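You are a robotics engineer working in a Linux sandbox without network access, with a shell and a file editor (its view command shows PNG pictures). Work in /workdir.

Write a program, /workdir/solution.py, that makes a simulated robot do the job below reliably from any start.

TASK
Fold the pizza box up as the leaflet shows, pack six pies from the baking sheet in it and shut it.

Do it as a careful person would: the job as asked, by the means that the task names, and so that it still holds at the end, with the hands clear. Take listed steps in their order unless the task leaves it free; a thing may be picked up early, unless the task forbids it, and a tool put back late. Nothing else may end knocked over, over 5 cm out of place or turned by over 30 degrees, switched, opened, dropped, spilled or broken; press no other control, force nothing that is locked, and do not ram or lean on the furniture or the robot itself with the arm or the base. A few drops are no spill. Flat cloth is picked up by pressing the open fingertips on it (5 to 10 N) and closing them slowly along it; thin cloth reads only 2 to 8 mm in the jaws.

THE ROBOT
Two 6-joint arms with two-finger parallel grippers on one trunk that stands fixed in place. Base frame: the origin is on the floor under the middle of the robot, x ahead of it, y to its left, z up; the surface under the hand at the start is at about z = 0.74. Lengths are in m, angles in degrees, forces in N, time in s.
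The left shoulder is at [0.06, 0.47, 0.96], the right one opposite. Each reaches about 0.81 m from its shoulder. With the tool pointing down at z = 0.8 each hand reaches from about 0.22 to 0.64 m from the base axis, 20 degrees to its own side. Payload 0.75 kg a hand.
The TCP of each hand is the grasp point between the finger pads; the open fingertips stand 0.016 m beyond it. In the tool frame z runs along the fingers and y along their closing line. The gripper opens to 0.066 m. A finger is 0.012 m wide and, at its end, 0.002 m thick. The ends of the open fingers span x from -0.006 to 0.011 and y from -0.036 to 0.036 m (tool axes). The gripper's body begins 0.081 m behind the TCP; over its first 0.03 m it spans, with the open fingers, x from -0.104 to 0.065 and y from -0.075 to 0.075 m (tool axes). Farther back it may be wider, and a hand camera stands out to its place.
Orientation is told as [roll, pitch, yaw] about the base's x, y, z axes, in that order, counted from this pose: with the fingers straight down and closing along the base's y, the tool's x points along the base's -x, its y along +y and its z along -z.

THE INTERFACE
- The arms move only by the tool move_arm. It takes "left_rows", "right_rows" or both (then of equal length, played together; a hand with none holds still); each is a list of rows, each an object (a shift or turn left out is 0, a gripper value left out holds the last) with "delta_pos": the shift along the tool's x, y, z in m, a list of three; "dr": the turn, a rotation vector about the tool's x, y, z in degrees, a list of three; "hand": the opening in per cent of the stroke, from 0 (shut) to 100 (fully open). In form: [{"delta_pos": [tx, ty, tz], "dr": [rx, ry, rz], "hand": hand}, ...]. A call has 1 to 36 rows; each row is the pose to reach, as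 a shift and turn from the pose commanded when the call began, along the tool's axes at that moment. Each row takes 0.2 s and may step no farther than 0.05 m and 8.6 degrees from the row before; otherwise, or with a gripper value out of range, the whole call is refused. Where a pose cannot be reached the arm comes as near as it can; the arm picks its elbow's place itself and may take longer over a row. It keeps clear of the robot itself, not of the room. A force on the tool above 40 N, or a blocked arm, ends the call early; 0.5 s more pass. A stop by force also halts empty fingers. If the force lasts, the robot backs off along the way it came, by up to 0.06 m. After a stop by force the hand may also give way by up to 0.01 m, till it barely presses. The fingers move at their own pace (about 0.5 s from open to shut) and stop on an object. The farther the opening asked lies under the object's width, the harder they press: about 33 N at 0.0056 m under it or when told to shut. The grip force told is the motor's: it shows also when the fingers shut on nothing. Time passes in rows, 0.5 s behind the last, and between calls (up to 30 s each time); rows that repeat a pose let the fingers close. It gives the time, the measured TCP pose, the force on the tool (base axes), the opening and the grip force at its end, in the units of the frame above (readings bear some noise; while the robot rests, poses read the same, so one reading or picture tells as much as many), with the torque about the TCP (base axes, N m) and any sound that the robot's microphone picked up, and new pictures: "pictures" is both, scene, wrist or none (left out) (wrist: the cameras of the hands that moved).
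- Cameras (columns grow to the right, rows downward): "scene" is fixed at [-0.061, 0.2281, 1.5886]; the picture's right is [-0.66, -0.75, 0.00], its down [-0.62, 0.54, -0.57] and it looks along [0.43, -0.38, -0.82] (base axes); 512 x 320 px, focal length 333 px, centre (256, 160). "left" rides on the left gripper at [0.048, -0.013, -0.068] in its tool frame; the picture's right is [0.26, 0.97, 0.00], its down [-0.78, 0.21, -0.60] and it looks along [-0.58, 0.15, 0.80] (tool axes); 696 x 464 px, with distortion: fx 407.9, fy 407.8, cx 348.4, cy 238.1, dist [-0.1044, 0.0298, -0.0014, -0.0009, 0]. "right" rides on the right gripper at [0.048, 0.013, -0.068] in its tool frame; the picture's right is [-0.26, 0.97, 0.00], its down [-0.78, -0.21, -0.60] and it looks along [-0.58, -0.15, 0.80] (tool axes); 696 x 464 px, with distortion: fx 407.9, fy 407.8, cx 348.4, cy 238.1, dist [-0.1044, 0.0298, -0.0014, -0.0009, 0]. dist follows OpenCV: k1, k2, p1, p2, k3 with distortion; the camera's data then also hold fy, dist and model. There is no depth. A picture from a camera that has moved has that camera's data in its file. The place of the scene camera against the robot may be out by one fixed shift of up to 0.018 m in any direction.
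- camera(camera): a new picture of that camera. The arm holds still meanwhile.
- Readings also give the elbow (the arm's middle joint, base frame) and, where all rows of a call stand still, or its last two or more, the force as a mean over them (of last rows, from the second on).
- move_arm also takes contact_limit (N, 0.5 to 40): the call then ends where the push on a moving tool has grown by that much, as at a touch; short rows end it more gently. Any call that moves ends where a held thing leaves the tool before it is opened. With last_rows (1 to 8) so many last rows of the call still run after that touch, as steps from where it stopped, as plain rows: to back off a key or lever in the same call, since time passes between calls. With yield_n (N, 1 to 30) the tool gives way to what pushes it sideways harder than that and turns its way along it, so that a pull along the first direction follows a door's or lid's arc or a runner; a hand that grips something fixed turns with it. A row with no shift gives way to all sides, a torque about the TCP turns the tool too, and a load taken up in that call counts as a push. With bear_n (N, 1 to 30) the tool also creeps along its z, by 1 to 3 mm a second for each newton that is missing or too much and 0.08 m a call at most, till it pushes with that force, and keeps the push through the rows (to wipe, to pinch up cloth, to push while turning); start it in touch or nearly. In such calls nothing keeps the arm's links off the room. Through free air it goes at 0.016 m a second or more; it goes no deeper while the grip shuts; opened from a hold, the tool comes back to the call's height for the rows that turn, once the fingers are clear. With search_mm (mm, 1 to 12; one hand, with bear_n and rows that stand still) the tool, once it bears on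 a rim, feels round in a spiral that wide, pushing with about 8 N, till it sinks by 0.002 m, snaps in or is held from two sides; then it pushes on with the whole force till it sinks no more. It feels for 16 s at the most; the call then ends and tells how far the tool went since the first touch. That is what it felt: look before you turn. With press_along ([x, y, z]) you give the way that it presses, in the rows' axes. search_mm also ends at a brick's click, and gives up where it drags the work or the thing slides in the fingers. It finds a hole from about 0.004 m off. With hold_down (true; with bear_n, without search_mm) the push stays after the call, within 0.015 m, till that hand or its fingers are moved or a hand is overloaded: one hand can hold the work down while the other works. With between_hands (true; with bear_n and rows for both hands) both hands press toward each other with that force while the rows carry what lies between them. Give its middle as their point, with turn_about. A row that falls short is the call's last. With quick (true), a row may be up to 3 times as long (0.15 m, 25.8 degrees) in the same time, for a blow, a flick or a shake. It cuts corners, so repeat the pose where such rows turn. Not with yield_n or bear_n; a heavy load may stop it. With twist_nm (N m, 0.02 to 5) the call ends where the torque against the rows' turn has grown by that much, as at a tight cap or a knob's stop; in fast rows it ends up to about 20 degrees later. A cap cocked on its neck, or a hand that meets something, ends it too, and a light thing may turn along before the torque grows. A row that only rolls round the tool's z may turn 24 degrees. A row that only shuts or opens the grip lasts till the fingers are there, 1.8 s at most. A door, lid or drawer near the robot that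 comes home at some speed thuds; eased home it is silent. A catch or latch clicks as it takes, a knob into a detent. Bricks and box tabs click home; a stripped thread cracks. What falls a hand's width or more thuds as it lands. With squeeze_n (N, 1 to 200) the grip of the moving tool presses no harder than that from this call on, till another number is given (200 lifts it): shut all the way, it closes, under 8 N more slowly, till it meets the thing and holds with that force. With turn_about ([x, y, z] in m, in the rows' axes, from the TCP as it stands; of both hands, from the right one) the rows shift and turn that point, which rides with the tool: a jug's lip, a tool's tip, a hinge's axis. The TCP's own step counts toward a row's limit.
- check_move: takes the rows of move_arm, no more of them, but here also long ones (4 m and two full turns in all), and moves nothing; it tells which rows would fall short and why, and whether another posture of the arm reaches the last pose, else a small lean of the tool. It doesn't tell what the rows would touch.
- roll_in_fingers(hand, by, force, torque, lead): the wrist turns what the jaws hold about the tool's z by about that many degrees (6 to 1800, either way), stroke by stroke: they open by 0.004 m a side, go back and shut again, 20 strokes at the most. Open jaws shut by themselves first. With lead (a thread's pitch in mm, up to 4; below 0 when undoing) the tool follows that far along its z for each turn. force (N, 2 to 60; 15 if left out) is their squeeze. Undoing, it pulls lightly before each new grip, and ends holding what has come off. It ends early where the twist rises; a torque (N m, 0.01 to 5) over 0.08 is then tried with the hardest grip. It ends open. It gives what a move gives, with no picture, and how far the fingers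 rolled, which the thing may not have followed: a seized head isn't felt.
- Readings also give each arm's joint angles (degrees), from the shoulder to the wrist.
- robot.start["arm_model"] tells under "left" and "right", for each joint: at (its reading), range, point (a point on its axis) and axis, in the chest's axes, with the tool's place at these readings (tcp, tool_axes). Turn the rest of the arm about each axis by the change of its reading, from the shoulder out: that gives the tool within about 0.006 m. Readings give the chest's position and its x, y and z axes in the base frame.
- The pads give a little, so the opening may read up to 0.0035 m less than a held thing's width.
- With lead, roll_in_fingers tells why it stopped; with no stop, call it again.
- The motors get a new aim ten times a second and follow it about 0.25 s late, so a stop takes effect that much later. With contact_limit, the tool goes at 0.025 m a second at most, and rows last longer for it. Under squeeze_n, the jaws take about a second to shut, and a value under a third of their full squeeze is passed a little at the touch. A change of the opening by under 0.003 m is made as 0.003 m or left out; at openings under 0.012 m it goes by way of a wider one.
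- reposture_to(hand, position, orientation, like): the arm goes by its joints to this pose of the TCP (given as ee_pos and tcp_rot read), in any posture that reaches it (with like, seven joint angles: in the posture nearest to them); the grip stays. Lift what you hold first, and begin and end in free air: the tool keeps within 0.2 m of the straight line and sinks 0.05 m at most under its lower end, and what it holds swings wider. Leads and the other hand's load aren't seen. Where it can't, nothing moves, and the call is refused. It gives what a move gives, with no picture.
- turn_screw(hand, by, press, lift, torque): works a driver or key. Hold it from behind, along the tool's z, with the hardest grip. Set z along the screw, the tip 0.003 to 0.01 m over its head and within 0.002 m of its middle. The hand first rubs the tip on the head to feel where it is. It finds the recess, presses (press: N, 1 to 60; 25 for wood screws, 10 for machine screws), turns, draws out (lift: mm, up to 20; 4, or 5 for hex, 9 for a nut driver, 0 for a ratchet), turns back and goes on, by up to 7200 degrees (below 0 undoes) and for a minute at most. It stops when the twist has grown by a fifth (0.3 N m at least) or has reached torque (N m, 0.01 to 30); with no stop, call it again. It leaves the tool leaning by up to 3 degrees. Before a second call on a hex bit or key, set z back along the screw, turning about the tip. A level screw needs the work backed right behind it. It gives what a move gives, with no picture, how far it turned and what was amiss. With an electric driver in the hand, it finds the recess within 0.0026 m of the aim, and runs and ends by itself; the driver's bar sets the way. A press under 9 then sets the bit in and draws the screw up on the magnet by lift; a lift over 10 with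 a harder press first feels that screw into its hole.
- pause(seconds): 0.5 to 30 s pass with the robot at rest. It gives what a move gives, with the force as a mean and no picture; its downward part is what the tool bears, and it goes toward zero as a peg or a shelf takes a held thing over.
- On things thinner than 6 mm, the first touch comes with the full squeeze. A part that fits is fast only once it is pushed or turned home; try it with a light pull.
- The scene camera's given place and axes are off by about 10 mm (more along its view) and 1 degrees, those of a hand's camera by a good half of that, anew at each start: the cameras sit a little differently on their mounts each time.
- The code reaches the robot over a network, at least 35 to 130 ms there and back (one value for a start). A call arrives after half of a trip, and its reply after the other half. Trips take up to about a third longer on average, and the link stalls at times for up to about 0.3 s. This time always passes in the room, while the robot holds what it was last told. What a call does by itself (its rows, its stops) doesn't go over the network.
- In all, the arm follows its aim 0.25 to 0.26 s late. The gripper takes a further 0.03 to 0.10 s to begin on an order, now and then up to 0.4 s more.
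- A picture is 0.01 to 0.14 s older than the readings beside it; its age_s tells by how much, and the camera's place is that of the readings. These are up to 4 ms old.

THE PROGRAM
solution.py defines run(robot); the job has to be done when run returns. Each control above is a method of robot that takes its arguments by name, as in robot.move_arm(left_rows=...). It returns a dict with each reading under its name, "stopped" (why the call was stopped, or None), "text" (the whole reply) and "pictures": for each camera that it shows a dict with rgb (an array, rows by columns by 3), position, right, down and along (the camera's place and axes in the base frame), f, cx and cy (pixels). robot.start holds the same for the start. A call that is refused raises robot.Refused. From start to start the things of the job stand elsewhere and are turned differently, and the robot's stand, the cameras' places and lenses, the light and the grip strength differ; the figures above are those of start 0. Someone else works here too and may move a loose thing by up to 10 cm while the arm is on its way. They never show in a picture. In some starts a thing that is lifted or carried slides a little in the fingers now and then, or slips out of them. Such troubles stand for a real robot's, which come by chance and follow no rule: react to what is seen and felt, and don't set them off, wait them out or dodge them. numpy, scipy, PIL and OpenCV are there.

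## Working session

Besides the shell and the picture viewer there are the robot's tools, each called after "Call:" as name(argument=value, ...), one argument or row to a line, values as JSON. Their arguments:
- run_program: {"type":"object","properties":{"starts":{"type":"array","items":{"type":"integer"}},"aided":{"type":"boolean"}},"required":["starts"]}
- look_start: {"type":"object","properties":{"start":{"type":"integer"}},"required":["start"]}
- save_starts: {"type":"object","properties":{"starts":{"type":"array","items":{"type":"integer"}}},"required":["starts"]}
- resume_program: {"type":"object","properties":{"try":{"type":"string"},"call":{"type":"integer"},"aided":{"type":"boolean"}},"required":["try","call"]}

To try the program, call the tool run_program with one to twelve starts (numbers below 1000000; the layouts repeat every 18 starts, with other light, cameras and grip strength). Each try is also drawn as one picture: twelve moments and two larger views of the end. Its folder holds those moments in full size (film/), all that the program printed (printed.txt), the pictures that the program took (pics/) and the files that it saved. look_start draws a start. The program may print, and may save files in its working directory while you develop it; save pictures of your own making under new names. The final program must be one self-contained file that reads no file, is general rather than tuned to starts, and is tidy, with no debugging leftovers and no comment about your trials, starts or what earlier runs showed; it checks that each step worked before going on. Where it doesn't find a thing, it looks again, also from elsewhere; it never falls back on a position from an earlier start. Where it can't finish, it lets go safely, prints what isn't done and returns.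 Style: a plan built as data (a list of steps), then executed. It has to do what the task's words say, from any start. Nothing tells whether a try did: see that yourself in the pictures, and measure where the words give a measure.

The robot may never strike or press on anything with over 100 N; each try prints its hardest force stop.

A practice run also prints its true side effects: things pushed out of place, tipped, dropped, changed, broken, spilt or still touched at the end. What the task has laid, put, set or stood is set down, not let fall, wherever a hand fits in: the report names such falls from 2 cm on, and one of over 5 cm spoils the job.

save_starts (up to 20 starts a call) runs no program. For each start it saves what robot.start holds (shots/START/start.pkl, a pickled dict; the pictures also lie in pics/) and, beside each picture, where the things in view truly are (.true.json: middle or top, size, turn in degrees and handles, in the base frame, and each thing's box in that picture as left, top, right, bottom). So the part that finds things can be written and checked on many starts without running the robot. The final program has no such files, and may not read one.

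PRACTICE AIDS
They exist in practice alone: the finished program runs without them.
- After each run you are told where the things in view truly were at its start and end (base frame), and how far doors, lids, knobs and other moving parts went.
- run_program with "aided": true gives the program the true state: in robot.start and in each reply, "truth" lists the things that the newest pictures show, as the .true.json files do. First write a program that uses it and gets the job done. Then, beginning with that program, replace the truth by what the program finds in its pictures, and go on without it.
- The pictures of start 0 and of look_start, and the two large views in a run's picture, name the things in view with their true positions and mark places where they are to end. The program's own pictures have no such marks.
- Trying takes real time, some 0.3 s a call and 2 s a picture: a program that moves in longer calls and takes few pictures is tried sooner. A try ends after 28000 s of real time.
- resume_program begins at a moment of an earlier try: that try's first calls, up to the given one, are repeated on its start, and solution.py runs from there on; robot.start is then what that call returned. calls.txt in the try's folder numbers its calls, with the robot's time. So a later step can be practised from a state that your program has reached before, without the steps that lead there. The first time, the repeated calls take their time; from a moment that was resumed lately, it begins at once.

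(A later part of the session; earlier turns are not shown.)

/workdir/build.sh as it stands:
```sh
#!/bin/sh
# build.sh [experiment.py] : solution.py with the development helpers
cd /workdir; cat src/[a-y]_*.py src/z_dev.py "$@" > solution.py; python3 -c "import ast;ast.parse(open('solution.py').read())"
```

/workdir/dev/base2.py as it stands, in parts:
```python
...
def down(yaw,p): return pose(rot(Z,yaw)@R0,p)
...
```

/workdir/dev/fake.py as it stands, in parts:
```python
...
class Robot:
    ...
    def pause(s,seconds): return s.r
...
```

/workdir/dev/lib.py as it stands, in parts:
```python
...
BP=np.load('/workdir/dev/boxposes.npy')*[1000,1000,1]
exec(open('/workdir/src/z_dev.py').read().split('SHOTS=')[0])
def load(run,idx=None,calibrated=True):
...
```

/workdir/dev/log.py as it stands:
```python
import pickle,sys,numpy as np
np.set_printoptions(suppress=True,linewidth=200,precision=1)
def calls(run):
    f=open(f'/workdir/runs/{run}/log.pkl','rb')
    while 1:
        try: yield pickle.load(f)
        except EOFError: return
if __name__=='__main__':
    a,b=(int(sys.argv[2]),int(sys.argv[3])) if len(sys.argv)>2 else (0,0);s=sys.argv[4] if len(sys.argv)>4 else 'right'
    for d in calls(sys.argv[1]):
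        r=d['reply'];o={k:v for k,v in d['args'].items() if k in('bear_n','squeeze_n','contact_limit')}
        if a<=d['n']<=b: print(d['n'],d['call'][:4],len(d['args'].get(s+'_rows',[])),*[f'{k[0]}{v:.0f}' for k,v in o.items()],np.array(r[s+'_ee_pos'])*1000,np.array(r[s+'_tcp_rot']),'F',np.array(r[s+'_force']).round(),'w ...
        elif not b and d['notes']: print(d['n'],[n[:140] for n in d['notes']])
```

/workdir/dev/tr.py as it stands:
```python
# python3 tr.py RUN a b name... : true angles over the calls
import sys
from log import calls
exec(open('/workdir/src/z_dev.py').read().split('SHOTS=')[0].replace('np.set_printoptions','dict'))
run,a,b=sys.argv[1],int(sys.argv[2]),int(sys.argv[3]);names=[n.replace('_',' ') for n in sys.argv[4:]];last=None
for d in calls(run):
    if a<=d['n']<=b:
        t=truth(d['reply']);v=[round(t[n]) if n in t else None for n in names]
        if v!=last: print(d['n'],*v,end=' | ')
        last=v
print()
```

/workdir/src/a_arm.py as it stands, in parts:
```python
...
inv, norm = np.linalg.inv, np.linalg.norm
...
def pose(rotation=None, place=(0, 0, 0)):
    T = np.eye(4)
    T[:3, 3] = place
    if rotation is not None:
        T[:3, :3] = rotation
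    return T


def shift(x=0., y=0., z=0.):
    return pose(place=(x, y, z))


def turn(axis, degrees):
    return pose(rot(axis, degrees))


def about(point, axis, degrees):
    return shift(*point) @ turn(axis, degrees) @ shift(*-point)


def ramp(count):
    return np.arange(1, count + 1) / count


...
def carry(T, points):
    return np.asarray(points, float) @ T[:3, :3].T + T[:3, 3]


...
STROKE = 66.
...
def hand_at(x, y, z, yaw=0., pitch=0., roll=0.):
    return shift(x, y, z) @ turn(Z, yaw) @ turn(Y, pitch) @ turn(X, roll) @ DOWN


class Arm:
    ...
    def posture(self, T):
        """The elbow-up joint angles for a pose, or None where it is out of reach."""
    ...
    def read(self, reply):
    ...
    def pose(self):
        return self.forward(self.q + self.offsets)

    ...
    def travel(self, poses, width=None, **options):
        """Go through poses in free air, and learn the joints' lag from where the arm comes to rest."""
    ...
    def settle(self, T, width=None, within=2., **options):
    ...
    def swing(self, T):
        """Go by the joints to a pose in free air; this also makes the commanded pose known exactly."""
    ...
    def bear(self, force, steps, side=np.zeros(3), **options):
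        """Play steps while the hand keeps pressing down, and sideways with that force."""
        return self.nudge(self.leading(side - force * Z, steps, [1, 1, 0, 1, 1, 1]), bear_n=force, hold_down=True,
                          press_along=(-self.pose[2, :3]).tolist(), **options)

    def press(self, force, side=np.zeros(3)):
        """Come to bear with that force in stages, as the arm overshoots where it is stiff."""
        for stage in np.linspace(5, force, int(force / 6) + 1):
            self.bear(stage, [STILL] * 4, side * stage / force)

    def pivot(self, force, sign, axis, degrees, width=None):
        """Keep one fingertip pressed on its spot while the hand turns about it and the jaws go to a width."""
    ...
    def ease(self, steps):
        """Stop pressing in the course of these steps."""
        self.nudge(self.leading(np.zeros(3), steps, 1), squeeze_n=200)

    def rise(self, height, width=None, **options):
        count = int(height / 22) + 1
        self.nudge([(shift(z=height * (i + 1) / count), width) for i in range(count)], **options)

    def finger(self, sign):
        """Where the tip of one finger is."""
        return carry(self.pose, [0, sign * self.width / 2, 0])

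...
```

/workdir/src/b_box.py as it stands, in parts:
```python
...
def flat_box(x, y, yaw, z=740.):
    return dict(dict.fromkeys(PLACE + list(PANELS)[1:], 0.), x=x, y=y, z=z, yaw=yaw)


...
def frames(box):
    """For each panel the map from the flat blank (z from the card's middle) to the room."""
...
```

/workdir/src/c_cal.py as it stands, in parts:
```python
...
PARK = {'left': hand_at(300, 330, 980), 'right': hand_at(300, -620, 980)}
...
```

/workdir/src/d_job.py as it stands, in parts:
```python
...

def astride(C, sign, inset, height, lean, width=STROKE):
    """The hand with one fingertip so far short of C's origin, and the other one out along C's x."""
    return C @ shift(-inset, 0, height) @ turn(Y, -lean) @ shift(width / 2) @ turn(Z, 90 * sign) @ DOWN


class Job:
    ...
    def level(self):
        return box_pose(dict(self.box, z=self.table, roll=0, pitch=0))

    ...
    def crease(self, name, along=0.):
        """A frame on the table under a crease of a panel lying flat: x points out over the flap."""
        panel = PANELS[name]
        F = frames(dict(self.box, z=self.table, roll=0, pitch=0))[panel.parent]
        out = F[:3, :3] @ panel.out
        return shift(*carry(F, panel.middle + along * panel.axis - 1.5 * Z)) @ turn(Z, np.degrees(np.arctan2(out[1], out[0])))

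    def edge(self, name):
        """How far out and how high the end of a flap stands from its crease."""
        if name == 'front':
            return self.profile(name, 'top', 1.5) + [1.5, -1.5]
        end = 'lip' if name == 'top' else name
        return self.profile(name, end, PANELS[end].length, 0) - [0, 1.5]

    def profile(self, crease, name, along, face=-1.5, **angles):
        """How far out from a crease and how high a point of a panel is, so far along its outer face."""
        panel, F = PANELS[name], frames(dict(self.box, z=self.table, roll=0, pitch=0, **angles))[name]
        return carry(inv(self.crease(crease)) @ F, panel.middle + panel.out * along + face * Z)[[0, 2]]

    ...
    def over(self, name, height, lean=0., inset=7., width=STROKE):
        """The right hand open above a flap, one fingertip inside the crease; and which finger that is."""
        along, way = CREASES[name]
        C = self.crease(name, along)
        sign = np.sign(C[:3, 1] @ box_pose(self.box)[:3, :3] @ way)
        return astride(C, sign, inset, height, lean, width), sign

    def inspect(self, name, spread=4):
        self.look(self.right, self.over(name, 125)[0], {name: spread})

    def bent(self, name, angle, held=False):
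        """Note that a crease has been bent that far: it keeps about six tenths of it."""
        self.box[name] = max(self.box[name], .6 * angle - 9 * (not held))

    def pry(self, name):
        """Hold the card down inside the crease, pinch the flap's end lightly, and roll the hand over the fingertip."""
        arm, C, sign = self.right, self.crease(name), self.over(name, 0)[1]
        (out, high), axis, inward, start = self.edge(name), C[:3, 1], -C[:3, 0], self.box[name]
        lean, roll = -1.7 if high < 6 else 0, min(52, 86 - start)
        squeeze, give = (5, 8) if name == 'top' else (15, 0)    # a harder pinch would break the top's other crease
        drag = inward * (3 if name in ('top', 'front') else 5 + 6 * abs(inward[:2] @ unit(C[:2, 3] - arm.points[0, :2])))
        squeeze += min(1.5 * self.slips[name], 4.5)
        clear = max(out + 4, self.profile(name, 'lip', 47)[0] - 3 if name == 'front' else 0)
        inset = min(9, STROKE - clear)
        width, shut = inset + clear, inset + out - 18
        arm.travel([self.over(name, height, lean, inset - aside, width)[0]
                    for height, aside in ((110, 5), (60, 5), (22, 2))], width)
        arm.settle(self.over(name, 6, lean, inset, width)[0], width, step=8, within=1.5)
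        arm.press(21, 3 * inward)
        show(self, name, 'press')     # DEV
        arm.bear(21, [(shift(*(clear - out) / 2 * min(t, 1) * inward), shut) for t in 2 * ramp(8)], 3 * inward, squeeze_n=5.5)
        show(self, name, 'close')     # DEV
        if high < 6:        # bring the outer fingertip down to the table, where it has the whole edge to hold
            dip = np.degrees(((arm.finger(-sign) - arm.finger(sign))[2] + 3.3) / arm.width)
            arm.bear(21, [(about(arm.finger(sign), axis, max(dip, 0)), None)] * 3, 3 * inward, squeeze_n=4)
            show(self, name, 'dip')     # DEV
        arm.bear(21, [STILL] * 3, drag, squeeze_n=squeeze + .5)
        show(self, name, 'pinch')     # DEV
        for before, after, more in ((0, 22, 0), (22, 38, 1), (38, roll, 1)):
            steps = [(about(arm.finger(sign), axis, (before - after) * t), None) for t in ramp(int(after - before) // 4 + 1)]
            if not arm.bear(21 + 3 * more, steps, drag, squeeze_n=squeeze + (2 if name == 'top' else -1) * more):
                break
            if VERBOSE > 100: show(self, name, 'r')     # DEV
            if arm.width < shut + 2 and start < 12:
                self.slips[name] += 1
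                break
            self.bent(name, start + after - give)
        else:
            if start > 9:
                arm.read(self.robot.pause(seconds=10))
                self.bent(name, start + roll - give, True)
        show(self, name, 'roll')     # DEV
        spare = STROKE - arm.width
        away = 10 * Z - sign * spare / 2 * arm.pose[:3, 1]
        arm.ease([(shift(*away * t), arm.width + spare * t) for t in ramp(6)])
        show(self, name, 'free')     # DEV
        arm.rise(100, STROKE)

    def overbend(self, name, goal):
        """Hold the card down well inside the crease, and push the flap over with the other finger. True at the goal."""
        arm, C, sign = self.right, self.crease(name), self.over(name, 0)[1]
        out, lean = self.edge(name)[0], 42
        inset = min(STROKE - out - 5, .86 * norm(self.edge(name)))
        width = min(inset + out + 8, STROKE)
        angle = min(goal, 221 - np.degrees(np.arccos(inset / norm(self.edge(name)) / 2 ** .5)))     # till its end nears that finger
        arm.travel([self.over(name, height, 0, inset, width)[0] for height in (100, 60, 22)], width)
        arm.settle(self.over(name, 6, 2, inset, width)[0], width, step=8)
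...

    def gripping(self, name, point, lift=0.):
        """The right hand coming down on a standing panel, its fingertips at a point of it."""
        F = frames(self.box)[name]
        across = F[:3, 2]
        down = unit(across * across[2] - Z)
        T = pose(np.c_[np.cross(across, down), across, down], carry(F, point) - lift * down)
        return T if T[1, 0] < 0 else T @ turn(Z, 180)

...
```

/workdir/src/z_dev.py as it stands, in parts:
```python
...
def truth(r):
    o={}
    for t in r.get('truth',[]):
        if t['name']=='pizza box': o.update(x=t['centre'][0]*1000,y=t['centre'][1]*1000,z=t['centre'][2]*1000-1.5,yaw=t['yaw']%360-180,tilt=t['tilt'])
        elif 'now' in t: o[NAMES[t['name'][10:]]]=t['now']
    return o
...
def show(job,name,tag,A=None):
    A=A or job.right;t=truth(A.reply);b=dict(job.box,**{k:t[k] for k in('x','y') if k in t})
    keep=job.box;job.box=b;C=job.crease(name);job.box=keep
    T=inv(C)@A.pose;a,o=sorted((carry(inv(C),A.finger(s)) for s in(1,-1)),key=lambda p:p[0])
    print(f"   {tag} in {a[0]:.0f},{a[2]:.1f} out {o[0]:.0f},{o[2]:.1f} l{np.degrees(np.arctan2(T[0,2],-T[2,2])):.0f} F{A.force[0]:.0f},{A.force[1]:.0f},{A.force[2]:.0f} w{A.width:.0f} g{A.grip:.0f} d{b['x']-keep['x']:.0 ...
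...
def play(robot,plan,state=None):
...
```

```bash
cd /workdir/dev; python3 tr.py 056_start0 476 492 x y z yaw tilt far_wing; python3 log.py 056_start0 483 489;  python3 tr.py 055_start0 498 520 x y z yaw tilt far_wing; python3 log.py 056_start0 556 562
```

```text
476 395 -268 740 -2 0 22 | 480 390 -267 740 -2 0 21 | 481 388 -266 740 -3 0 44 | 482 380 -268 740 -2 0 59 | 483 380 -268 740 -2 0 73 | 485 395 -272 742 -3 1 42 | 486 391 -270 820 -3 10 42 | 487 393 -220 740 11 0 41 | 489 392 -220 740 11 0 33 | 490 392 -218 756 10 9 20 | 491 390 -218 748 10 4 11 | 492 389 -218 740 9 1 3 | 
483 move 4 b24 s16 [ 471.9 -527.2  769.7] [ 49.7  -2.8 -86.8] F [-1.  6. 34.] w36.4 g14 
484 paus 0 [ 471.6 -527.3  769.8] [ 49.9  -2.7 -86.7] F [ 3.  6. 30.] w36.4 g13 
485 move 6 s200 [ 490.  -533.5  786.8] [ 51.   -1.5 -88.1] F [-1. -1. -6.] w65.9 g0 
486 move 5 [ 486.1 -530.2  886.3] [ 51.   -1.9 -87.7] F [ 0. -1. -4.] w65.9 g1 
487 repo 0 [ 505.6 -534.9  875.3] [ -1.5  -1.  -88.2] F [-7.  1. -0.] w65.9 g0 ['heard: thud']
488 move 1 s200 [ 505.7 -535.   875.3] [ -1.5  -1.  -88.2] F [-7.  2.  0.] w65.9 g0 
489 move 8 [ 538.3 -456.4  782. ] [ -0.6  -1.3 -75.2] F [ 2. -0.  4.] w65.9 g0 
498 402 -273 740 1 0 10 | 506 402 -273 740 1 0 38 | 507 392 -272 740 1 0 45 | 508 392 -272 740 1 0 59 | 510 394 -272 740 0 0 32 | 511 392 -273 810 0 10 32 | 512 414 -259 740 3 0 32 | 517 413 -259 740 3 0 32 | 520 412 -258 740 3 0 32 | 
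556 move 4 b10 [ 325.4 -509.6  758.5] [ -0.6  -0.6 -75.6] F [-3.  0. 13.] w53.3 g0 
557 move 4 b16 [ 325.4 -509.7  758.4] [ -0.6  -0.6 -75.5] F [-5.  0. 18.] w53.3 g0 
558 move 4 b21 [ 325.8 -509.7  758.2] [ -0.5  -0.6 -75.5] F [-6. -0. 27.] w52.9 g0 
559 move 8 b21 s6 [ 327.6 -509.3  758.4] [ -0.4  -0.8 -75.5] F [-7.  0. 20.] w47.5 g6 
560 move 3 b21 s16 [ 329.4 -509.3  758.4] [  0.   -0.5 -75.4] F [ 3. -0.  1.] w51.5 g1 ['stopped in row 3 (right hand): the force on the tool passed its limit at 49 N (the readings are from after the']
561 move 6 b21 s15 [ 331.3 -510.   760.9] [ -5.2  -0.6 -75.4] F [ 1. -1.  5.] w47.2 g0 ['stopped in row 4 (right hand): the force on the tool passed its limit at 48 N (the readings are from after the']
562 move 6 s200 [ 323.9 -511.5  771.5] [ -5.1  -0.7 -75.3] F [ 4. -0. -5.] w65.9 g0 
```

```bash
cd /workdir; python3 - <<'E'
s=open('/workdir/src/z_dev.py').read()
s=s.replace("for k in('x','y') if k in t})","for k in('x','y','yaw') if k in t})")
open('/workdir/src/z_dev.py','w').write(s)
s=open('/workdir/src/d_job.py').read()
old=s[s.index("        spare = STROKE - arm.width\n"):s.index("    def overbend")]
new='''        self.let_go(C, sign)
        show(self, name, 'free')     # DEV

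    def let_go(self, C, sign):
        """Open the jaws and right the hand while the flap springs back, then leave inward and upward."""
        arm = self.right
        lean = np.degrees(np.arcsin(-arm.pose[:3, 2] @ -C[:3, 0]))
        arm.pivot(15, sign, Z, 0, min(arm.width + 12, STROKE))
        arm.pivot(15, sign, C[:3, 1], max(lean - 12, 0), min(arm.width + 16, STROKE))
        arm.ease([(shift(*(10 * Z - 3 * C[:3, 0]) * t), None) for t in ramp(3)])
        arm.rise(100)

'''
s=s.replace(old,new)
open('/workdir/src/d_job.py','w').write(s)
E
cat > exp/e1.py <<'E'
def fine(job,name,N,S,D,dipto=3.3,marks=(0,3,6,9,12,12,15,18,22,28)):
    job.inspect(name)
    arm,C,sign=job.right,job.crease(name),job.over(name,0)[1]
    (out,high),axis,inward=job.edge(name),C[:3,1],-C[:3,0]
    lean=-1.7;inset=12;clear=out+4;width=inset+clear;shut=inset+out-18
    arm.travel([job.over(name,h,lean,inset-a,width)[0] for h,a in((110,5),(60,5),(22,2))],width)
    arm.settle(job.over(name,6,lean,inset,width)[0],width,step=8,within=1.5)
    arm.press(N,3*inward)
    arm.bear(N,[(shift(*2*min(t,1)*inward),shut) for t in 2*ramp(8)],3*inward,squeeze_n=5.5)
    dip=np.degrees(((arm.finger(-sign)-arm.finger(sign))[2]+dipto)/arm.width)
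    arm.bear(N,[(about(arm.finger(sign),axis,max(dip,0)),None)]*3,3*inward,squeeze_n=4)
    def sh(tag):
        t=truth(arm.reply);keep=job.box;job.box=dict(keep,x=t['x']+1.5,y=t['y']+2,yaw=t['yaw']);D=job.crease(name);job.box=keep
        o=carry(inv(D),arm.finger(-sign));i=carry(inv(D),arm.finger(sign));a=np.radians(t[name])
        print(f"{tag} a{t[name]} in {i[0]:.1f},{i[2]:.1f} r{o[0]*np.cos(a)+(o[2]-1.5)*np.sin(a):.1f} n{-o[0]*np.sin(a)+(o[2]-1.5)*np.cos(a):.2f} w{arm.width:.1f} g{arm.grip:.0f} F{arm.force.round()} M{np.array(arm.reply['right_moment'])@axis:.2f}")
    sh('dip')
    for b,a in zip(marks,marks[1:]):
        arm.bear(N,[(about(arm.finger(sign),axis,(b-a)*t),None) for t in ramp(2)],D*inward,squeeze_n=S if b else (S+4)/2);sh(a)
        if arm.width<shut+6: break
    job.let_go(C,sign)
def run(robot):
    global VERBOSE,QUIET
    VERBOSE=100
    play(robot,[(fine,'far wing',24,13,5),(fine,'flap',24,13,3),(fine,'near wing',24,13,3)],'/workdir/runs/054_start0/state436.pkl')
E
./build.sh exp/e1.py
```

```text
(no output)
```

Call:
resume_program(
  try="054_start0",
  call=436,
  aided=true,
)

```text
start 0: the program ran to its end; ended at 1041 s after 76 calls; force stops 1, the hardest at 56 N; side effects: none; picture: runs/057_start0/film.png
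truly, at the start (base frame, m): pizza box middle [0.368, -0.277, 0.741], turned 178.0 degrees; pie middle [0.316, 0.184, 0.755], turned -74.0 degrees; pizza box inside top [0.368, -0.279, 0.743], turned 178.0 degrees; pie middle [0.413, 0.118, 0.755], turned 138.0 degrees; pie middle [0.479, 0.215, 0.755], turned -148.0 degrees; pie middle [0.331, 0.102, 0.755], turned 175.0 degrees; pie middle [0.494, 0.134, 0.755], turned 101.0 degrees; pie middle [0.397, 0.2, 0.755], turned -111.0 degrees; baking sheet middle [0.405, 0.159, 0.744], turned 101.0 degrees; pizza box front wall middle [0.373, -0.145, 0.741], turned to -0.0 degrees (shut 90.0, open 0.0); pizza box wall top middle [0.374, -0.116, 0.741], turned to -0.0 degrees (shut 90.0, open 0.0); pizza box right front ear middle [0.246, -0.14, 0.741], turned to -0.0 degrees (shut 90.0, open 0.0); pizza box inner wall middle [0.375, -0.088, 0.741], turned to 0.0 degrees (shut 90.0, open 0.0); pizza box right side middle [0.241, -0.273, 0.741], turned to 0.0 degrees (shut 90.0, open 0.0); pizza box left front ear middle [0.5, -0.149, 0.741], turned to -0.0 degrees (shut 90.0, open 0.0); pizza box left side middle [0.495, -0.281, 0.741], turned to 0.0 degrees (shut 90.0, open 0.0)
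truly, at the end (base frame, m): pizza box middle [0.41, -0.271, 0.742], turned -178.0 degrees; pie middle [0.316, 0.184, 0.755], turned -74.0 degrees; pizza box inside top [0.41, -0.273, 0.743], turned -178.0 degrees; pie middle [0.413, 0.118, 0.755], turned 138.0 degrees; pie middle [0.479, 0.215, 0.755], turned -148.0 degrees; pie middle [0.331, 0.102, 0.755], turned 175.0 degrees; pie middle [0.494, 0.134, 0.755], turned 101.0 degrees; pie middle [0.397, 0.2, 0.755], turned -111.0 degrees; pizza box right lid wing middle [0.302, -0.538, 0.746], turned to 11.7 degrees (shut 90.0, open 0.0); pizza box lid middle [0.418, -0.531, 0.741], turned to 0.0 degrees (shut 90.0, open 0.0); pizza box right back ear middle [0.339, -0.389, 0.767], turned to 65.3 degrees (shut 90.0, open 0.0); pizza box lid flap middle [0.423, -0.653, 0.746], turned to 12.0 degrees (shut 90.0, open 0.0); pizza box back wall middle [0.414, -0.404, 0.742], turned to -0.0 degrees (shut 90.0, open 0.0); pizza box left back ear middle [0.487, -0.381, 0.766], turned to 71.8 degrees (shut 90.0, open 0.0); pizza box left lid wing middle [0.535, -0.53, 0.746], turned to 12.7 degrees (shut 90.0, open 0.0); pizza box right side middle [0.309, -0.275, 0.767], turned to 91.0 degrees (shut 90.0, open 0.0)
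truly, parts that move: pizza box front wall turns from 90 (shut) to 0 (open) degrees: -0 at the start, -0 to 89.5 on the way, 89.5 at the end; pizza box wall top turns from 90 (shut) to 0 (open) degrees: -0 at the start, -0 to 81.3 on the way, 81.3 at the end; pizza box right front ear turns from 90 (shut) to 0 (open) degrees: -0 at the start, -0 to -0 on the way, -0 at the end; pizza box inner wall turns from 90 (shut) to 0 (open) degrees: 0 at the start, 0 to 97.8 on the way, 97.8 at the end; pizza box right side turns from 90 (shut) to 0 (open) degrees: 0 at the start, 0 to 91 on the way, 91 at the end; pizza box left front ear turns from 90 (shut) to 0 (open) degrees: -0 at the start, -0 to -0 on the way, -0 at the end; pizza box left side turns from 90 (shut) to 0 (open) degrees: 0 at the start, 0 to 91.5 on the way, 91.5 at the end; pizza box left back ear turns from 90 (shut) to 0 (open) degrees: 71.8 at the start, 71.8 to 71.8 on the way, 71.8 at the end
== fine far wing 24 13 5 @ 436
 look0 sh0.88 ov0.99 at 412,-271,3 err[-0.1  1.6 -0.4 -0. ] far wing=0/0.1
dip a0.0 in -12.6,3.2 r45.4 n-1.06 w58.0 g3 F[-0.  0. 25.] M-0.37
3 a2.6 in -12.0,2.8 r45.1 n-1.64 w57.2 g8 F[14. -0. 32.] M1.18
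6 a6.8 in -12.3,3.0 r44.9 n-1.61 w57.2 g13 F[14. -0. 26.] M0.95
9 a10.6 in -12.2,3.1 r44.9 n-1.75 w56.9 g12 F[15. -0. 24.] M0.89
12 a14.7 in -12.1,2.9 r45.1 n-2.17 w56.9 g11 F[12. -1. 28.] M1.11
12 a14.9 in -12.1,3.1 r45.2 n-2.01 w56.9 g11 F[16. -0. 25.] M1.02
15 a18.9 in -12.1,3.3 r44.8 n-1.93 w56.2 g13 F[12. -1. 26.] M0.97
18 a22.4 in -12.1,3.1 r45.0 n-2.38 w56.2 g12 F[12. -0. 28.] M0.95
22 a28.3 in -12.2,3.4 r44.7 n-2.25 w55.4 g12 F[ 8.  2. 26.] M0.38
28 a35.9 in -12.2,3.4 r44.4 n-2.71 w54.4 g12 F[ 9. -0. 29.] M0.83
== fine flap 24 13 3 @ 461
 look1 sh0.60 ov0.98 at 412,-272,2 err[ 1.3  1.5 -0.7  0.4] flap=0/0.3
dip a0.0 in -11.9,3.1 r42.5 n-1.09 w54.4 g4 F[ 0. -1. 28.] M0.11
3 a2.4 in -11.6,2.7 r42.4 n-1.47 w54.0 g9 F[ 5. -4. 34.] M1.19
6 a6.3 in -11.6,3.0 r42.1 n-1.26 w53.6 g13 F[ 7. -6. 26.] M0.87
9 a10.6 in -11.6,2.9 r42.2 n-1.37 w53.6 g11 F[ 8. -5. 26.] M0.93
12 a14.1 in -11.6,3.1 r42.1 n-1.21 w53.3 g11 F[ 7. -4. 27.] M0.91
12 a14.2 in -11.7,3.2 r42.1 n-1.12 w53.3 g10 F[ 8. -5. 28.] M0.90
15 a17.9 in -11.8,3.0 r42.2 n-1.29 w53.3 g13 F[ 8. -5. 27.] M0.83
18 a21.9 in -11.7,3.4 r41.9 n-0.88 w52.6 g12 F[ 9. -6. 26.] M0.72
22 a26.6 in -11.8,3.3 r41.9 n-0.96 w52.2 g11 F[ 8. -4. 30.] M0.76
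28 a34.3 in -11.8,3.6 r42.1 n-0.81 w51.5 g11 F[ 7. -4. 29.] M0.67
== fine near wing 24 13 3 @ 485
 look2 sh0.60 ov0.91 at 413,-271,2 err[ 2.8  0.1 -0.9 -0.1] near wing=0/0.5
dip a-0.0 in -12.3,2.8 r42.1 n-1.69 w54.4 g2 F[-1. -0. 34.] M-1.13
3 a3.3 in -11.9,3.0 r41.7 n-1.28 w53.6 g7 F[-4.  2. 17.] M0.72
6 a6.4 in -11.8,2.8 r41.5 n-1.47 w53.3 g13 F[-10.   1.  34.] M1.05
9 a10.3 in -12.2,3.0 r41.4 n-1.13 w53.3 g12 F[-10.   1.  32.] M1.07
12 a14.3 in -12.0,2.8 r41.3 n-1.32 w52.9 g10 F[-11.   0.  34.] M1.09
12 a14.5 in -12.0,2.9 r41.4 n-1.19 w52.9 g11 F[-9.  0. 27.] M1.03
15 a18.0 in -12.1,3.1 r41.2 n-0.94 w52.6 g13 F[-7. -1. 29.] M0.96
18 a21.6 in -11.8,3.2 r41.4 n-0.89 w52.2 g12 F[-8.  0. 29.] M0.98
22 a26.5 in -12.1,3.4 r41.2 n-0.63 w51.8 g11 F[-10.  -0.  31.] M0.93
28 a33.7 in -11.9,3.5 r41.5 n-0.61 w51.1 g11 F[-7. -2. 30.] M0.82
   # 507 stopped in row 2 (right hand): the force on the tool passed its limit at 56 N (the readings are from
== end @ 512
```

```bash
cd /workdir/dev; python3 log.py 057_start0 504 512; python3 log.py 057_start0 456 461
```

```text
504 move 2 b24 s13 [ 312.3 -539.6  765.6] [-15.   -0.3 -84.7] F [-8.  0. 29.] w52.2 g12 
505 move 2 b24 s13 [ 314.4 -539.7  767.3] [-18.8  -0.3 -84.7] F [-10.  -0.  31.] w51.8 g11 
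506 move 2 b24 s13 [ 317.1 -540.1  769.4] [-24.6  -0.4 -84.7] F [-7. -2. 30.] w51.1 g11 
507 move 5 b15 s200 [ 315.8 -540.2  770.3] [-25.1  -0.2 -84.7] F [ 2. -0.  4.] w53.6 g0 ['stopped in row 2 (right hand): the force on the tool passed its limit at 56 N (the readings are from after the']
508 move 3 b9 [ 316.3 -540.2  769.8] [-24.8  -0.2 -84.6] F [ 1.  0. 18.] w52.6 g0 
509 move 5 b15 s200 [ 312.5 -540.3  771.8] [-25.1   0.  -84.6] F [ 1.  0. 17.] w61.6 g0 
510 move 5 b15 s200 [ 305.4 -539.4  766.6] [-13.5  -0.3 -84.5] F [-0.  2. 15.] w65.2 g0 
511 move 3 s200 [ 302.8 -540.   774.5] [-14.4  -0.1 -85. ] F [ 0.  0. -5.] w65.9 g0 
512 move 5 [ 303.5 -539.   872.5] [-14.4  -0.1 -85.2] F [ 0.  0. -4.] w65.9 g0 
456 move 2 b24 s13 [ 525.7 -527.3  766.1] [ 17.3  -1.2 -83.8] F [ 8.  2. 26.] w55.4 g12 
457 move 2 b24 s13 [ 523.  -526.3  767.6] [ 23.   -1.  -83.6] F [ 9. -0. 29.] w54.4 g12 
458 move 5 b15 s200 [ 526.9 -526.3  770.1] [ 23.7  -0.7 -83.7] F [-9.  3. 25.] w65.2 g0 
459 move 5 b15 s200 [ 532. -529.  765.] [ 11.5  -0.8 -84.5] F [-2.  1. 14.] w65.2 g0 
460 move 3 s200 [ 532.2 -529.4  767.3] [ 11.4  -1.  -84.4] F [ 2. -0. -5.] w65.9 g0 
461 move 5 [ 528.9 -526.7  866.4] [ 11.4  -0.8 -84.5] F [ 0.  0. -4.] w65.9 g0 
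```

```bash
cd /workdir; python3 - <<'E'
s=open('/workdir/src/d_job.py').read()
old=s[s.index("    def pry(self, name):"):s.index("    def overbend")]
new='''    def pry(self, name):
        """Hold the card down inside the crease, pinch the flap's end lightly, and roll the hand over the fingertip."""
        arm, C, sign = self.right, self.crease(name), self.over(name, 0)[1]
        (out, high), axis, inward, start = self.edge(name), C[:3, 1], -C[:3, 0], self.box[name]
        lean, roll = -1.7 if high < 6 else 0, min(52, 86 - start)
        squeeze, give = {'top': (5.5, 8), 'front': (15, 0)}.get(name, (13, -6))     # a hard pinch breaks the top's other crease
        squeeze += min(self.slips[name], 2)
        clear = max(out + 4, self.profile(name, 'lip', 47)[0] - 3 if name == 'front' else 0)
        inset = min(12, STROKE - clear)
        width, shut = inset + clear, inset + out - 18
        arm.travel([self.over(name, height, lean, inset - aside, width)[0]
                    for height, aside in ((110, 5), (60, 5), (22, 2))], width)
        arm.settle(self.over(name, 6, lean, inset, width)[0], width, step=8, within=1.5)
        arm.press(23, 3 * inward)
        arm.bear(23, [(shift(*(clear - out) / 2 * min(t, 1) * inward), shut) for t in 2 * ramp(8)], 3 * inward, squeeze_n=5.5)
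        show(self, name, 'close')     # DEV
        if high < 6:        # down to the table, where the outer fingertip has the whole edge to hold
            dip = np.degrees(((arm.finger(-sign) - arm.finger(sign))[2] + 3.3) / arm.width)
            arm.bear(23, [(about(arm.finger(sign), axis, max(dip, 0)), None)] * 3, 3 * inward, squeeze_n=4)
        marks = [mark for mark in (0, 3, 6, 9, 12, 15, 19, 24, 30, 37, 44) if mark < roll - 3] + [roll]
        for before, after in zip(marks, marks[1:]):
            steps = [(about(arm.finger(sign), axis, (before - after) * t), None) for t in ramp(2 + (after > 24))]
            if not arm.bear(23, steps, 4 * inward, squeeze_n=squeeze if before else min(squeeze, 8.5)):
                break
            if VERBOSE > 100: show(self, name, 'r')     # DEV
            if arm.width < shut + 2 and start < 12:
                self.slips[name] += 1
                break
            self.bent(name, start + after - give)
        else:
            arm.read(self.robot.pause(seconds=10))
            self.bent(name, start + roll - give, True)
        show(self, name, 'roll')     # DEV
        self.let_go(C, sign)
        show(self, name, 'free')     # DEV

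    def let_go(self, C, sign):
        """Open the jaws and right the hand while the flap springs back, then leave inward and upward."""
        arm = self.right
        lean = np.degrees(np.arcsin(arm.pose[:3, 2] @ C[:3, 0]))
        arm.bear(10, [(shift(*-2 * sign * arm.pose[:3, 1]), arm.width + 3.5)] * 4, squeeze_n=200)
        arm.pivot(10, sign, C[:3, 1], max(lean - 12, 0), min(arm.width + 26, STROKE))
        arm.ease([(shift(*(10 * Z - 3 * C[:3, 0]) * t), None) for t in ramp(3)])
        arm.rise(100)

'''
s=s.replace(old,new)
s+='''
    # -------------------------------------------------------------- the lid

    def hold_box(self):
        """The left hand takes the near side, so that the box stays down."""
        arm, B = self.left, self.level()
        for tilt in range(30, 56, 3):
            T = B @ hand_at(-101.6, 55, 38, -90, -tilt)
            q = arm.posture(T)
            if q is not None and q[2] > 36:
                break
        arm.swing(shift(z=70) @ T @ shift(z=-40))
        arm.travel([shift(z=20) @ T @ shift(z=-40)], 40)
        arm.settle(T, 40, step=12)
        arm.travel([T] * 4, 0, squeeze_n=200)
        print('   hold', tilt, carry(inv(B), arm.pose[:3, 3]), arm.width, arm.force)     # DEV

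    def free_box(self):
        arm = self.left
        arm.travel([arm.goal] * 3, 30)
        arm.travel([arm.goal @ shift(z=-50), shift(z=80) @ arm.goal @ shift(z=-70)])
        arm.swing(PARK['left'])

    def lift_lid(self):
        """Lift the lid by its flap, and bend first the back wall's crease and then the lid's."""
        arm = self.right
        self.box['flap'] = 92
        spot = (45, -372, 0)
        above, T = (self.gripping('flap', spot, lift, X) for lift in (80, 0))
        arm.swing(above)
        arm.travel([above], 44)
        arm.settle(T, 44)
        arm.travel([T] * 6, 0, squeeze_n=14)
        held, before = inv(frames(self.box)['flap']) @ T, np.array([0, 0, 92.])
        for *angles, wait in LIFT:
            arm.travel([frames(dict(self.box, **dict(zip(('back', 'lid', 'flap'), before + (angles - before) * t))))['flap'] @ held
                        for t in ramp(10)], step=12, angle=3)
            if wait:
                arm.read(self.robot.pause(seconds=wait))
            before = np.array(angles)
            lidshow(self, angles)     # DEV
        arm.travel([arm.goal] * 3, 30, squeeze_n=200)
        arm.travel([arm.goal @ shift(z=-55), shift(z=60) @ arm.goal @ shift(z=-65)])
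        self.box.update(back=45, lid=35)
        lidshow(self, 'free')     # DEV
'''
s=s.replace("def gripping(self, name, point, lift=0.):","def gripping(self, name, point, lift=0., way=Y):")
s=s.replace("return T if T[1, 0] < 0 else T @ turn(Z, 180)","return T if T[:3, 0] @ way < 0 else T @ turn(Z, 180)")
s=s.replace("def astride(",'''LIFT = [    # angles of the back wall, the lid and its flap, and how long they are held
    (14, 13, 85, 0), (50, 13, 75, 0), (90, 8, 62, 10), (60, 35, 65, 0), (35, 65, 62, 8), (42, 36, 85, 0)]


def astride(''')
open('/workdir/src/d_job.py','w').write(s)
s=open('/workdir/src/z_dev.py').read()
s+='''def lidshow(job,tag,A=None):
    A=A or job.right;t=truth(A.reply)
    print('  ',tag,'tip',carry(inv(job.level()),A.pose[:3,3]).round(),'F',A.force.round(),f'w{A.width:.0f}',*[f'{k}={t[k]:.0f}' for k in('x','y','yaw','tilt','back','lid','flap','far wing','near wing') if k in t],(A.reply['stopped'] or '')[30:60])
'''
open('/workdir/src/z_dev.py','w').write(s)
E
cat > exp/e1.py <<'E'
def run(robot):
    global VERBOSE,QUIET
    VERBOSE=90
    play(robot,[('raise_flap','far wing',168),('raise_flap','near wing',168),('raise_flap','flap',170),('inspect','flap'),('inspect','far side'),('move_box',400,-235,0),('hold_box',),('inspect','flap'),('lift_lid',)],'/workdir/runs/054_start0/state436.pkl')
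E
./build.sh exp/e1.py; cp exp/e1.py /tmp/e1.py; cat > /tmp/e3.py <<'E'
def run(robot):
    def st(job): job.box=dict(flat_box(400,-235,0),**{'far side':90,'near side':90,'flap':92});job.table=740;job.left.swing(PARK['left'])
    def q(job): print(job.left.q,job.right.q)
    global lidshow
    lidshow=lambda job,tag:print(tag,job.right.q)
    play(robot,[(st,),('hold_box',),(q,),('lift_lid',),('free_box',)])
E
./build.sh /tmp/e3.py; cd dev; python3 fake.py; cd ..; ./build.sh exp/e1.py
```

```text
== st @ 0
== hold_box @ 1
   hold 33 [-100.9   55.1   38.9] 2.0 [0.5 0.  0.3]
== q @ 7
[ 65.9  64.1  40.5  17.9  46.1 -33.2] [51.  10.9 77.  -0.1 93.  50.7]
== lift_lid @ 7
[14, 13, 85] [ -2.3  16.8 108.3 -26.6  56.9  12.7]
[50, 13, 75] [ 24.   17.8  94.7 -42.8  91.4  32.3]
[90, 8, 62] [ 43.6  42.2  61.6 -54.4 123.3  32.7]
[60, 35, 65] [ 40.6  37.2  71.8 -53.6 117.9  35.8]
[35, 65, 62] [ 41.1  39.7  72.4 -54.1 117.6  37.9]
[42, 36, 85] [ 34.3  31.5  87.1 -56.8 109.5  39.8]
free [ 40.2  33.3  67.9 -60.9 123.4  26.3]
== free_box @ 23
== end @ 26
```

```bash
cd /workdir; sed -i 's/(14, 13, 85, 0), (50, 13, 75, 0), (90, 8, 62, 10), (60, 35, 65, 0), (35, 65, 62, 8), (42, 36, 85, 0)/(14, 13, 85, 0), (50, 13, 72, 0), (90, 6, 58, 10), (60, 33, 60, 0), (35, 65, 56, 8), (42, 36, 75, 0)/' src/d_job.py; ./build.sh exp/e1.py
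```

```text
(no output)
```

Call:
resume_program(
  try="054_start0",
  call=436,
  aided=true,
)

```text
start 0: the program ran to its end; ended at 1469 s after 249 calls; force stops 1, the hardest at 43 N; side effects: pie box right side is still touched; picture: runs/058_start0/film.png
truly, at the start (base frame, m): pizza box middle [0.368, -0.277, 0.741], turned 178.0 degrees; pie middle [0.316, 0.184, 0.755], turned -74.0 degrees; pizza box inside top [0.368, -0.279, 0.743], turned 178.0 degrees; pie middle [0.413, 0.118, 0.755], turned 138.0 degrees; pie middle [0.479, 0.215, 0.755], turned -148.0 degrees; pie middle [0.331, 0.102, 0.755], turned 175.0 degrees; pie middle [0.494, 0.134, 0.755], turned 101.0 degrees; pie middle [0.397, 0.2, 0.755], turned -111.0 degrees; baking sheet middle [0.405, 0.159, 0.744], turned 101.0 degrees; pizza box front wall middle [0.373, -0.145, 0.741], turned to -0.0 degrees (shut 90.0, open 0.0); pizza box wall top middle [0.374, -0.116, 0.741], turned to -0.0 degrees (shut 90.0, open 0.0); pizza box right front ear middle [0.246, -0.14, 0.741], turned to -0.0 degrees (shut 90.0, open 0.0); pizza box inner wall middle [0.375, -0.088, 0.741], turned to 0.0 degrees (shut 90.0, open 0.0); pizza box right side middle [0.241, -0.273, 0.741], turned to 0.0 degrees (shut 90.0, open 0.0); pizza box left front ear middle [0.5, -0.149, 0.741], turned to -0.0 degrees (shut 90.0, open 0.0); pizza box left side middle [0.495, -0.281, 0.741], turned to 0.0 degrees (shut 90.0, open 0.0)
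truly, at the end (base frame, m): pizza box middle [0.402, -0.249, 0.752], turned 179.0 degrees; pie middle [0.316, 0.184, 0.755], turned -74.0 degrees; pie middle [0.413, 0.118, 0.755], turned 138.0 degrees; pie middle [0.479, 0.215, 0.755], turned -148.0 degrees; pie middle [0.331, 0.102, 0.755], turned 175.0 degrees; pie middle [0.494, 0.134, 0.755], turned 101.0 degrees; pie middle [0.397, 0.2, 0.755], turned -111.0 degrees; pizza box right side middle [0.3, -0.245, 0.778], turned to 89.7 degrees (shut 90.0, open 0.0); pizza box wall top middle [0.403, -0.141, 0.793], turned to 81.5 degrees (shut 90.0, open 0.0); pizza box front wall middle [0.403, -0.141, 0.767], turned to 89.5 degrees (shut 90.0, open 0.0); pizza box right back ear middle [0.325, -0.36, 0.79], turned to 66.4 degrees (shut 90.0, open 0.0); pizza box left side middle [0.503, -0.248, 0.778], turned to 89.5 degrees (shut 90.0, open 0.0); pizza box back wall middle [0.4, -0.381, 0.765], turned to -2.1 degrees (shut 90.0, open 0.0); pizza box lid flap middle [0.398, -0.531, 0.937], turned to 70.7 degrees (shut 90.0, open 0.0); pizza box left back ear middle [0.475, -0.359, 0.79], turned to 72.3 degrees (shut 90.0, open 0.0); pizza box left lid wing middle [0.492, -0.462, 0.859], turned to 98.9 degrees (shut 90.0, open 0.0)
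truly, parts that move: pizza box front wall turns from 90 (shut) to 0 (open) degrees: -0 at the start, -0 to 89.5 on the way, 89.5 at the end; pizza box wall top turns from 90 (shut) to 0 (open) degrees: -0 at the start, -0 to 81.5 on the way, 81.5 at the end; pizza box right front ear turns from 90 (shut) to 0 (open) degrees: -0 at the start, -0 to -0 on the way, -0 at the end; pizza box inner wall turns from 90 (shut) to 0 (open) degrees: 0 at the start, 0 to 97.8 on the way, 97.6 at the end; pizza box right side turns from 90 (shut) to 0 (open) degrees: 0 at the start, 0 to 90.9 on the way, 89.7 at the end; pizza box left front ear turns from 90 (shut) to 0 (open) degrees: -0 at the start, -0 to -0 on the way, -0 at the end; pizza box left side turns from 90 (shut) to 0 (open) degrees: 0 at the start, 0 to 91.5 on the way, 89.5 at the end; pizza box left back ear turns from 90 (shut) to 0 (open) degrees: 71.8 at the start, 71.7 to 72.3 on the way, 72.3 at the end
2,21 w9 g8 d-1,-2,0 a159.3 
   back in -25,3.1 out 17,9.2 l8 F-8,-1,22 w42 g0 d9,0,0 a91.2 
== raise_flap flap 170 @ 591
 look7 sh0.76 ov0.99 at 407,-261,1 err[-0.6  1.4  0.3  0.6] flap=0/0.3
   close in -14,2.9 out 40,0.9 l-2 F7,-5,21 w54 g7 d1,-1,-1 a0.3 
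   roll in -2,4.3 out 26,33.7 l47 F4,-8,30 w40 g13 d1,1,-1 a50.6 
   free in -12,105.1 out 52,119.2 l12 F-0,-1,-4 w66 g0 d-1,5,-1 a26.5 
 look8 sh0.72 ov0.99 at 402,-257,0 err[-4.1 -1.1  0.2  0.4] flap=36/26.5
   close in -12,3.0 out 35,2.9 l-0 F8,-6,22 w47 g4 d4,1,-0 a26.7 
   roll in -3,4.6 out 20,29.7 l48 F3,-6,30 w34 g12 d3,4,-0 a78.1 
   free in -12,102.8 out 52,117.1 l13 F1,0,-5 w65 g0 d3,8,-0 a44.6 
 look9 sh0.78 ov0.99 at 403,-249,0 err[-2.   0.1  0.6  0.2] flap=48/44.6
   press in -32,3.2 out 33,5.3 l2 F2,-2,17 w65 g0 d2,-0,-0 a44.6 
   lean in -32,4.2 out -5,28.5 l41 F5,-3,23 w37 g0 d2,-0,-0 a109.2 
   over in -31,4.3 out -13,20.0 l41 F5,-3,21 w24 g0 d2,-0,-0 a127.1 
   over in -29,4.2 out -21,11.3 l41 F4,-6,21 w11 g0 d1,-0,-0 a156.7 
   over in -29,4.4 out -22,10.8 l41 F4,-6,19 w10 g14 d1,-0,-0 a157.9 
   over in -29,4.4 out -22,10.6 l41 F5,-6,21 w9 g20 d1,-0,-0 a157.9 
   back in -29,3.5 out 14,9.0 l7 F-3,-5,18 w44 g0 d-0,2,-1 a94.7 
== inspect flap @ 660
 look10 sh0.68 ov0.98 at 403,-241,-0 err[ 0.5  2.3 -0.6  0.8] flap=95/94.7
== inspect far side @ 662
 look11 sh0.69 ov0.91 at 405,-241,0 err[ 2.1  2.2 -0.4  1.2] far side=89/91.4
== move_box 400 -235 0 @ 664
== hold_box @ 664
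   hold 36 [-101.2   54.3   38.8] 1.8 [ 4.9 -7.5  4.8]
== inspect flap @ 669
 look12 sh0.74 ov0.99 at 401,-242,0 err[-2.1  1.1 -0.6  1.4] flap=95/94.7
== lift_lid @ 671
   [14, 13, 85] tip [  46. -332.  115.] F [ 1.  0. -6.] w2 x=403 y=-244 yaw=-1 tilt=0 lid=20 flap=83 far wing=99 near wing=91 
   [50, 13, 72] tip [  44. -221.  225.] F [-6. -2. -3.] w2 x=404 y=-246 yaw=0 tilt=3 lid=58 flap=64 far wing=99 near wing=91 
   [90, 6, 58] tip [ 47. -80. 257.] F [-2. -4. -2.] w2 x=410 y=-246 yaw=2 tilt=10 lid=90 flap=46 far wing=99 near wing=91 
   [60, 33, 60] tip [  46. -113.  255.] F [ 7.  6. -1.] w2 x=405 y=-250 yaw=0 tilt=9 lid=86 flap=53 far wing=99 near wing=91 
   [35, 65, 56] tip [  45. -100.  237.] F [-1. -3.  0.] w2 x=402 y=-250 yaw=-1 tilt=6 lid=93 flap=52 far wing=99 near wing=91 
   [42, 36, 75] tip [  45. -174.  240.] F [ 7.  5. -2.] w2 x=401 y=-250 yaw=-1 tilt=6 lid=74 flap=69 far wing=99 near wing=91 
   free tip [  45. -117.  328.] F [ 2.  0. -3.] w30 x=402 y=-249 yaw=-1 tilt=6 back=-2 flap=71 
== end @ 685
```

```bash
cd /workdir; head -45 runs/058_start0/printed.txt
```

```text
== raise_flap far wing 168 @ 436
 look0 sh0.88 ov0.99 at 412,-271,3 err[-0.1  1.6 -0.4 -0. ] far wing=0/0.1
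   close in -11,2.9 out 47,0.7 l-2 F14,-1,24 w58 g8 d0,-2,-1 a0.1 
   roll in 3,4.7 out 32,30.7 l42 F4,3,28 w39 g8 d-3,-1,-1 a44.5 
   free in -3,100.7 out 62,112.6 l10 F2,-0,-5 w66 g0 d-4,0,-2 a21.2 
 look1 sh0.73 ov0.99 at 406,-270,2 err[-1.9  0.8 -1.1  0.7] far wing=21/21.2
   close in -10,2.9 out 42,3.0 l0 F9,-1,22 w52 g7 d2,-1,-1 a21.3 
   roll in 2,4.1 out 25,32.5 l51 F-0,5,31 w37 g10 d-2,1,-2 a72.7 
   # 484 stopped in row 3 (right hand): the force on the tool passed its limit at 43 N (the reading
   free in -2,100.9 out 62,115.0 l12 F0,-0,-4 w66 g0 d-2,3,-3 a41.3 
 look2 sh0.80 ov0.99 at 403,-264,-0 err[-0.7  2.9 -0.3  0.9] far wing=42/41.3
   press in -31,3.0 out 34,5.0 l2 F3,0,20 w65 g0 d1,-3,0 a41.3 
   lean in -29,3.4 out -4,25.6 l41 F-9,5,32 w34 g0 d-0,-3,0 a112.4 
   over in -23,4.0 out -8,16.7 l41 F4,4,21 w19 g0 d-0,-3,-1 a132.1 
   over in -21,4.2 out -14,10.6 l41 F7,2,19 w10 g3 d-0,-3,-1 a155.2 
   back in -19,3.1 out 20,8.9 l9 F3,0,24 w39 g0 d-3,-4,-1 a90.1 
 look3 sh0.85 ov0.99 at 400,-265,-1 err[ 1.1  1.9 -0.8  0.3] far wing=91/90.1
   press in -36,3.1 out 8,4.6 l2 F5,0,19 w44 g0 d-1,-2,-0 a90.1 
   lean in -36,3.6 out -3,31.8 l41 F-9,4,35 w43 g0 d-2,-2,-0 a110.8 
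   over in -36,3.5 out -14,21.8 l40 F2,4,25 w28 g0 d-3,-2,-0 a130.8 
   over in -34,3.9 out -24,13.1 l41 F6,4,23 w14 g0 d-3,-3,-0 a157.9 
   over in -33,4.1 out -25,11.0 l41 F9,3,21 w10 g0 d-3,-3,-0 a163.4 
   over in -33,4.0 out -26,9.7 l41 F5,4,23 w9 g22 d-3,-3,-0 a165.0 
   back in -34,3.2 out 14,9.9 l8 F3,0,26 w48 g0 d-5,-2,-0 a99.1 
== raise_flap near wing 168 @ 522
 look4 sh0.75 ov0.93 at 395,-265,-1 err[ 1.3  0.5 -0.6 -0.2] near wing=-2/0.4
   close in -12,2.8 out 42,1.0 l-2 F-9,0,26 w54 g7 d-1,-1,0 a0.8 
   roll in -0,4.4 out 25,34.5 l50 F-14,-4,25 w40 g12 d-1,-1,0 a52.8 
   free in -4,114.2 out 61,128.3 l12 F0,-1,-4 w66 g0 d-0,0,0 a28.1 
 look5 sh0.87 ov0.91 at 399,-265,-1 err[ 3.9  0.5 -0.6 -0.2] near wing=28/28.1
   close in -15,3.0 out 34,2.6 l-0 F-7,1,19 w49 g6 d-4,-0,0 a28.7 
   roll in -5,4.3 out 16,30.5 l52 F-9,-1,25 w34 g6 d-2,1,0 a82.7 
   free in -4,112.1 out 59,127.4 l14 F-0,-0,-3 w65 g0 d-2,1,1 a47.5 
 look6 sh0.87 ov0.91 at 398,-262,-0 err[ 1.2  1.9 -0.4 -0.2] near wing=49/47.5
   press in -34,3.0 out 31,5.0 l2 F-1,1,19 w64 g0 d-1,-2,0 a47.5 
   lean in -34,4.1 out -6,28.9 l41 F-1,-4,23 w37 g0 d-1,-2,0 a112.3 
   over in -30,4.0 out -13,20.0 l42 F-11,-1,21 w24 g0 d-1,-2,0 a129.1 
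   over in -28,4.1 out -21,10.5 l43 F-12,-2,21 w9 g8 d-1,-2,0 a159.3 
   back in -25,3.1 out 17,9.2 l8 F-8,-1,22 w42 g0 d9,0,0 a91.2 
== raise_flap flap 170 @ 591
 look7 sh0.76 ov0.99 at 407,-261,1 err[-0.6  1.4  0.3  0.6] flap=0/0.3
   close in -14,2.9 out 40,0.9 l-2 F7,-5,21 w54 g7 d1,-1,-1 a0.3 
   roll in -2,4.3 out 26,33.7 l47 F4,-8,30 w40 g13 d1,1,-1 a50.6 
   free in -12,105.1 out 52,119.2 l12 F-0,-1,-4 w66 g0 d-1,5,-1 a26.5 
 look8 sh0.72 ov0.99 at 402,-257,0 err[-4.1 -1.1  0.2  0.4] flap=36/26.5
```

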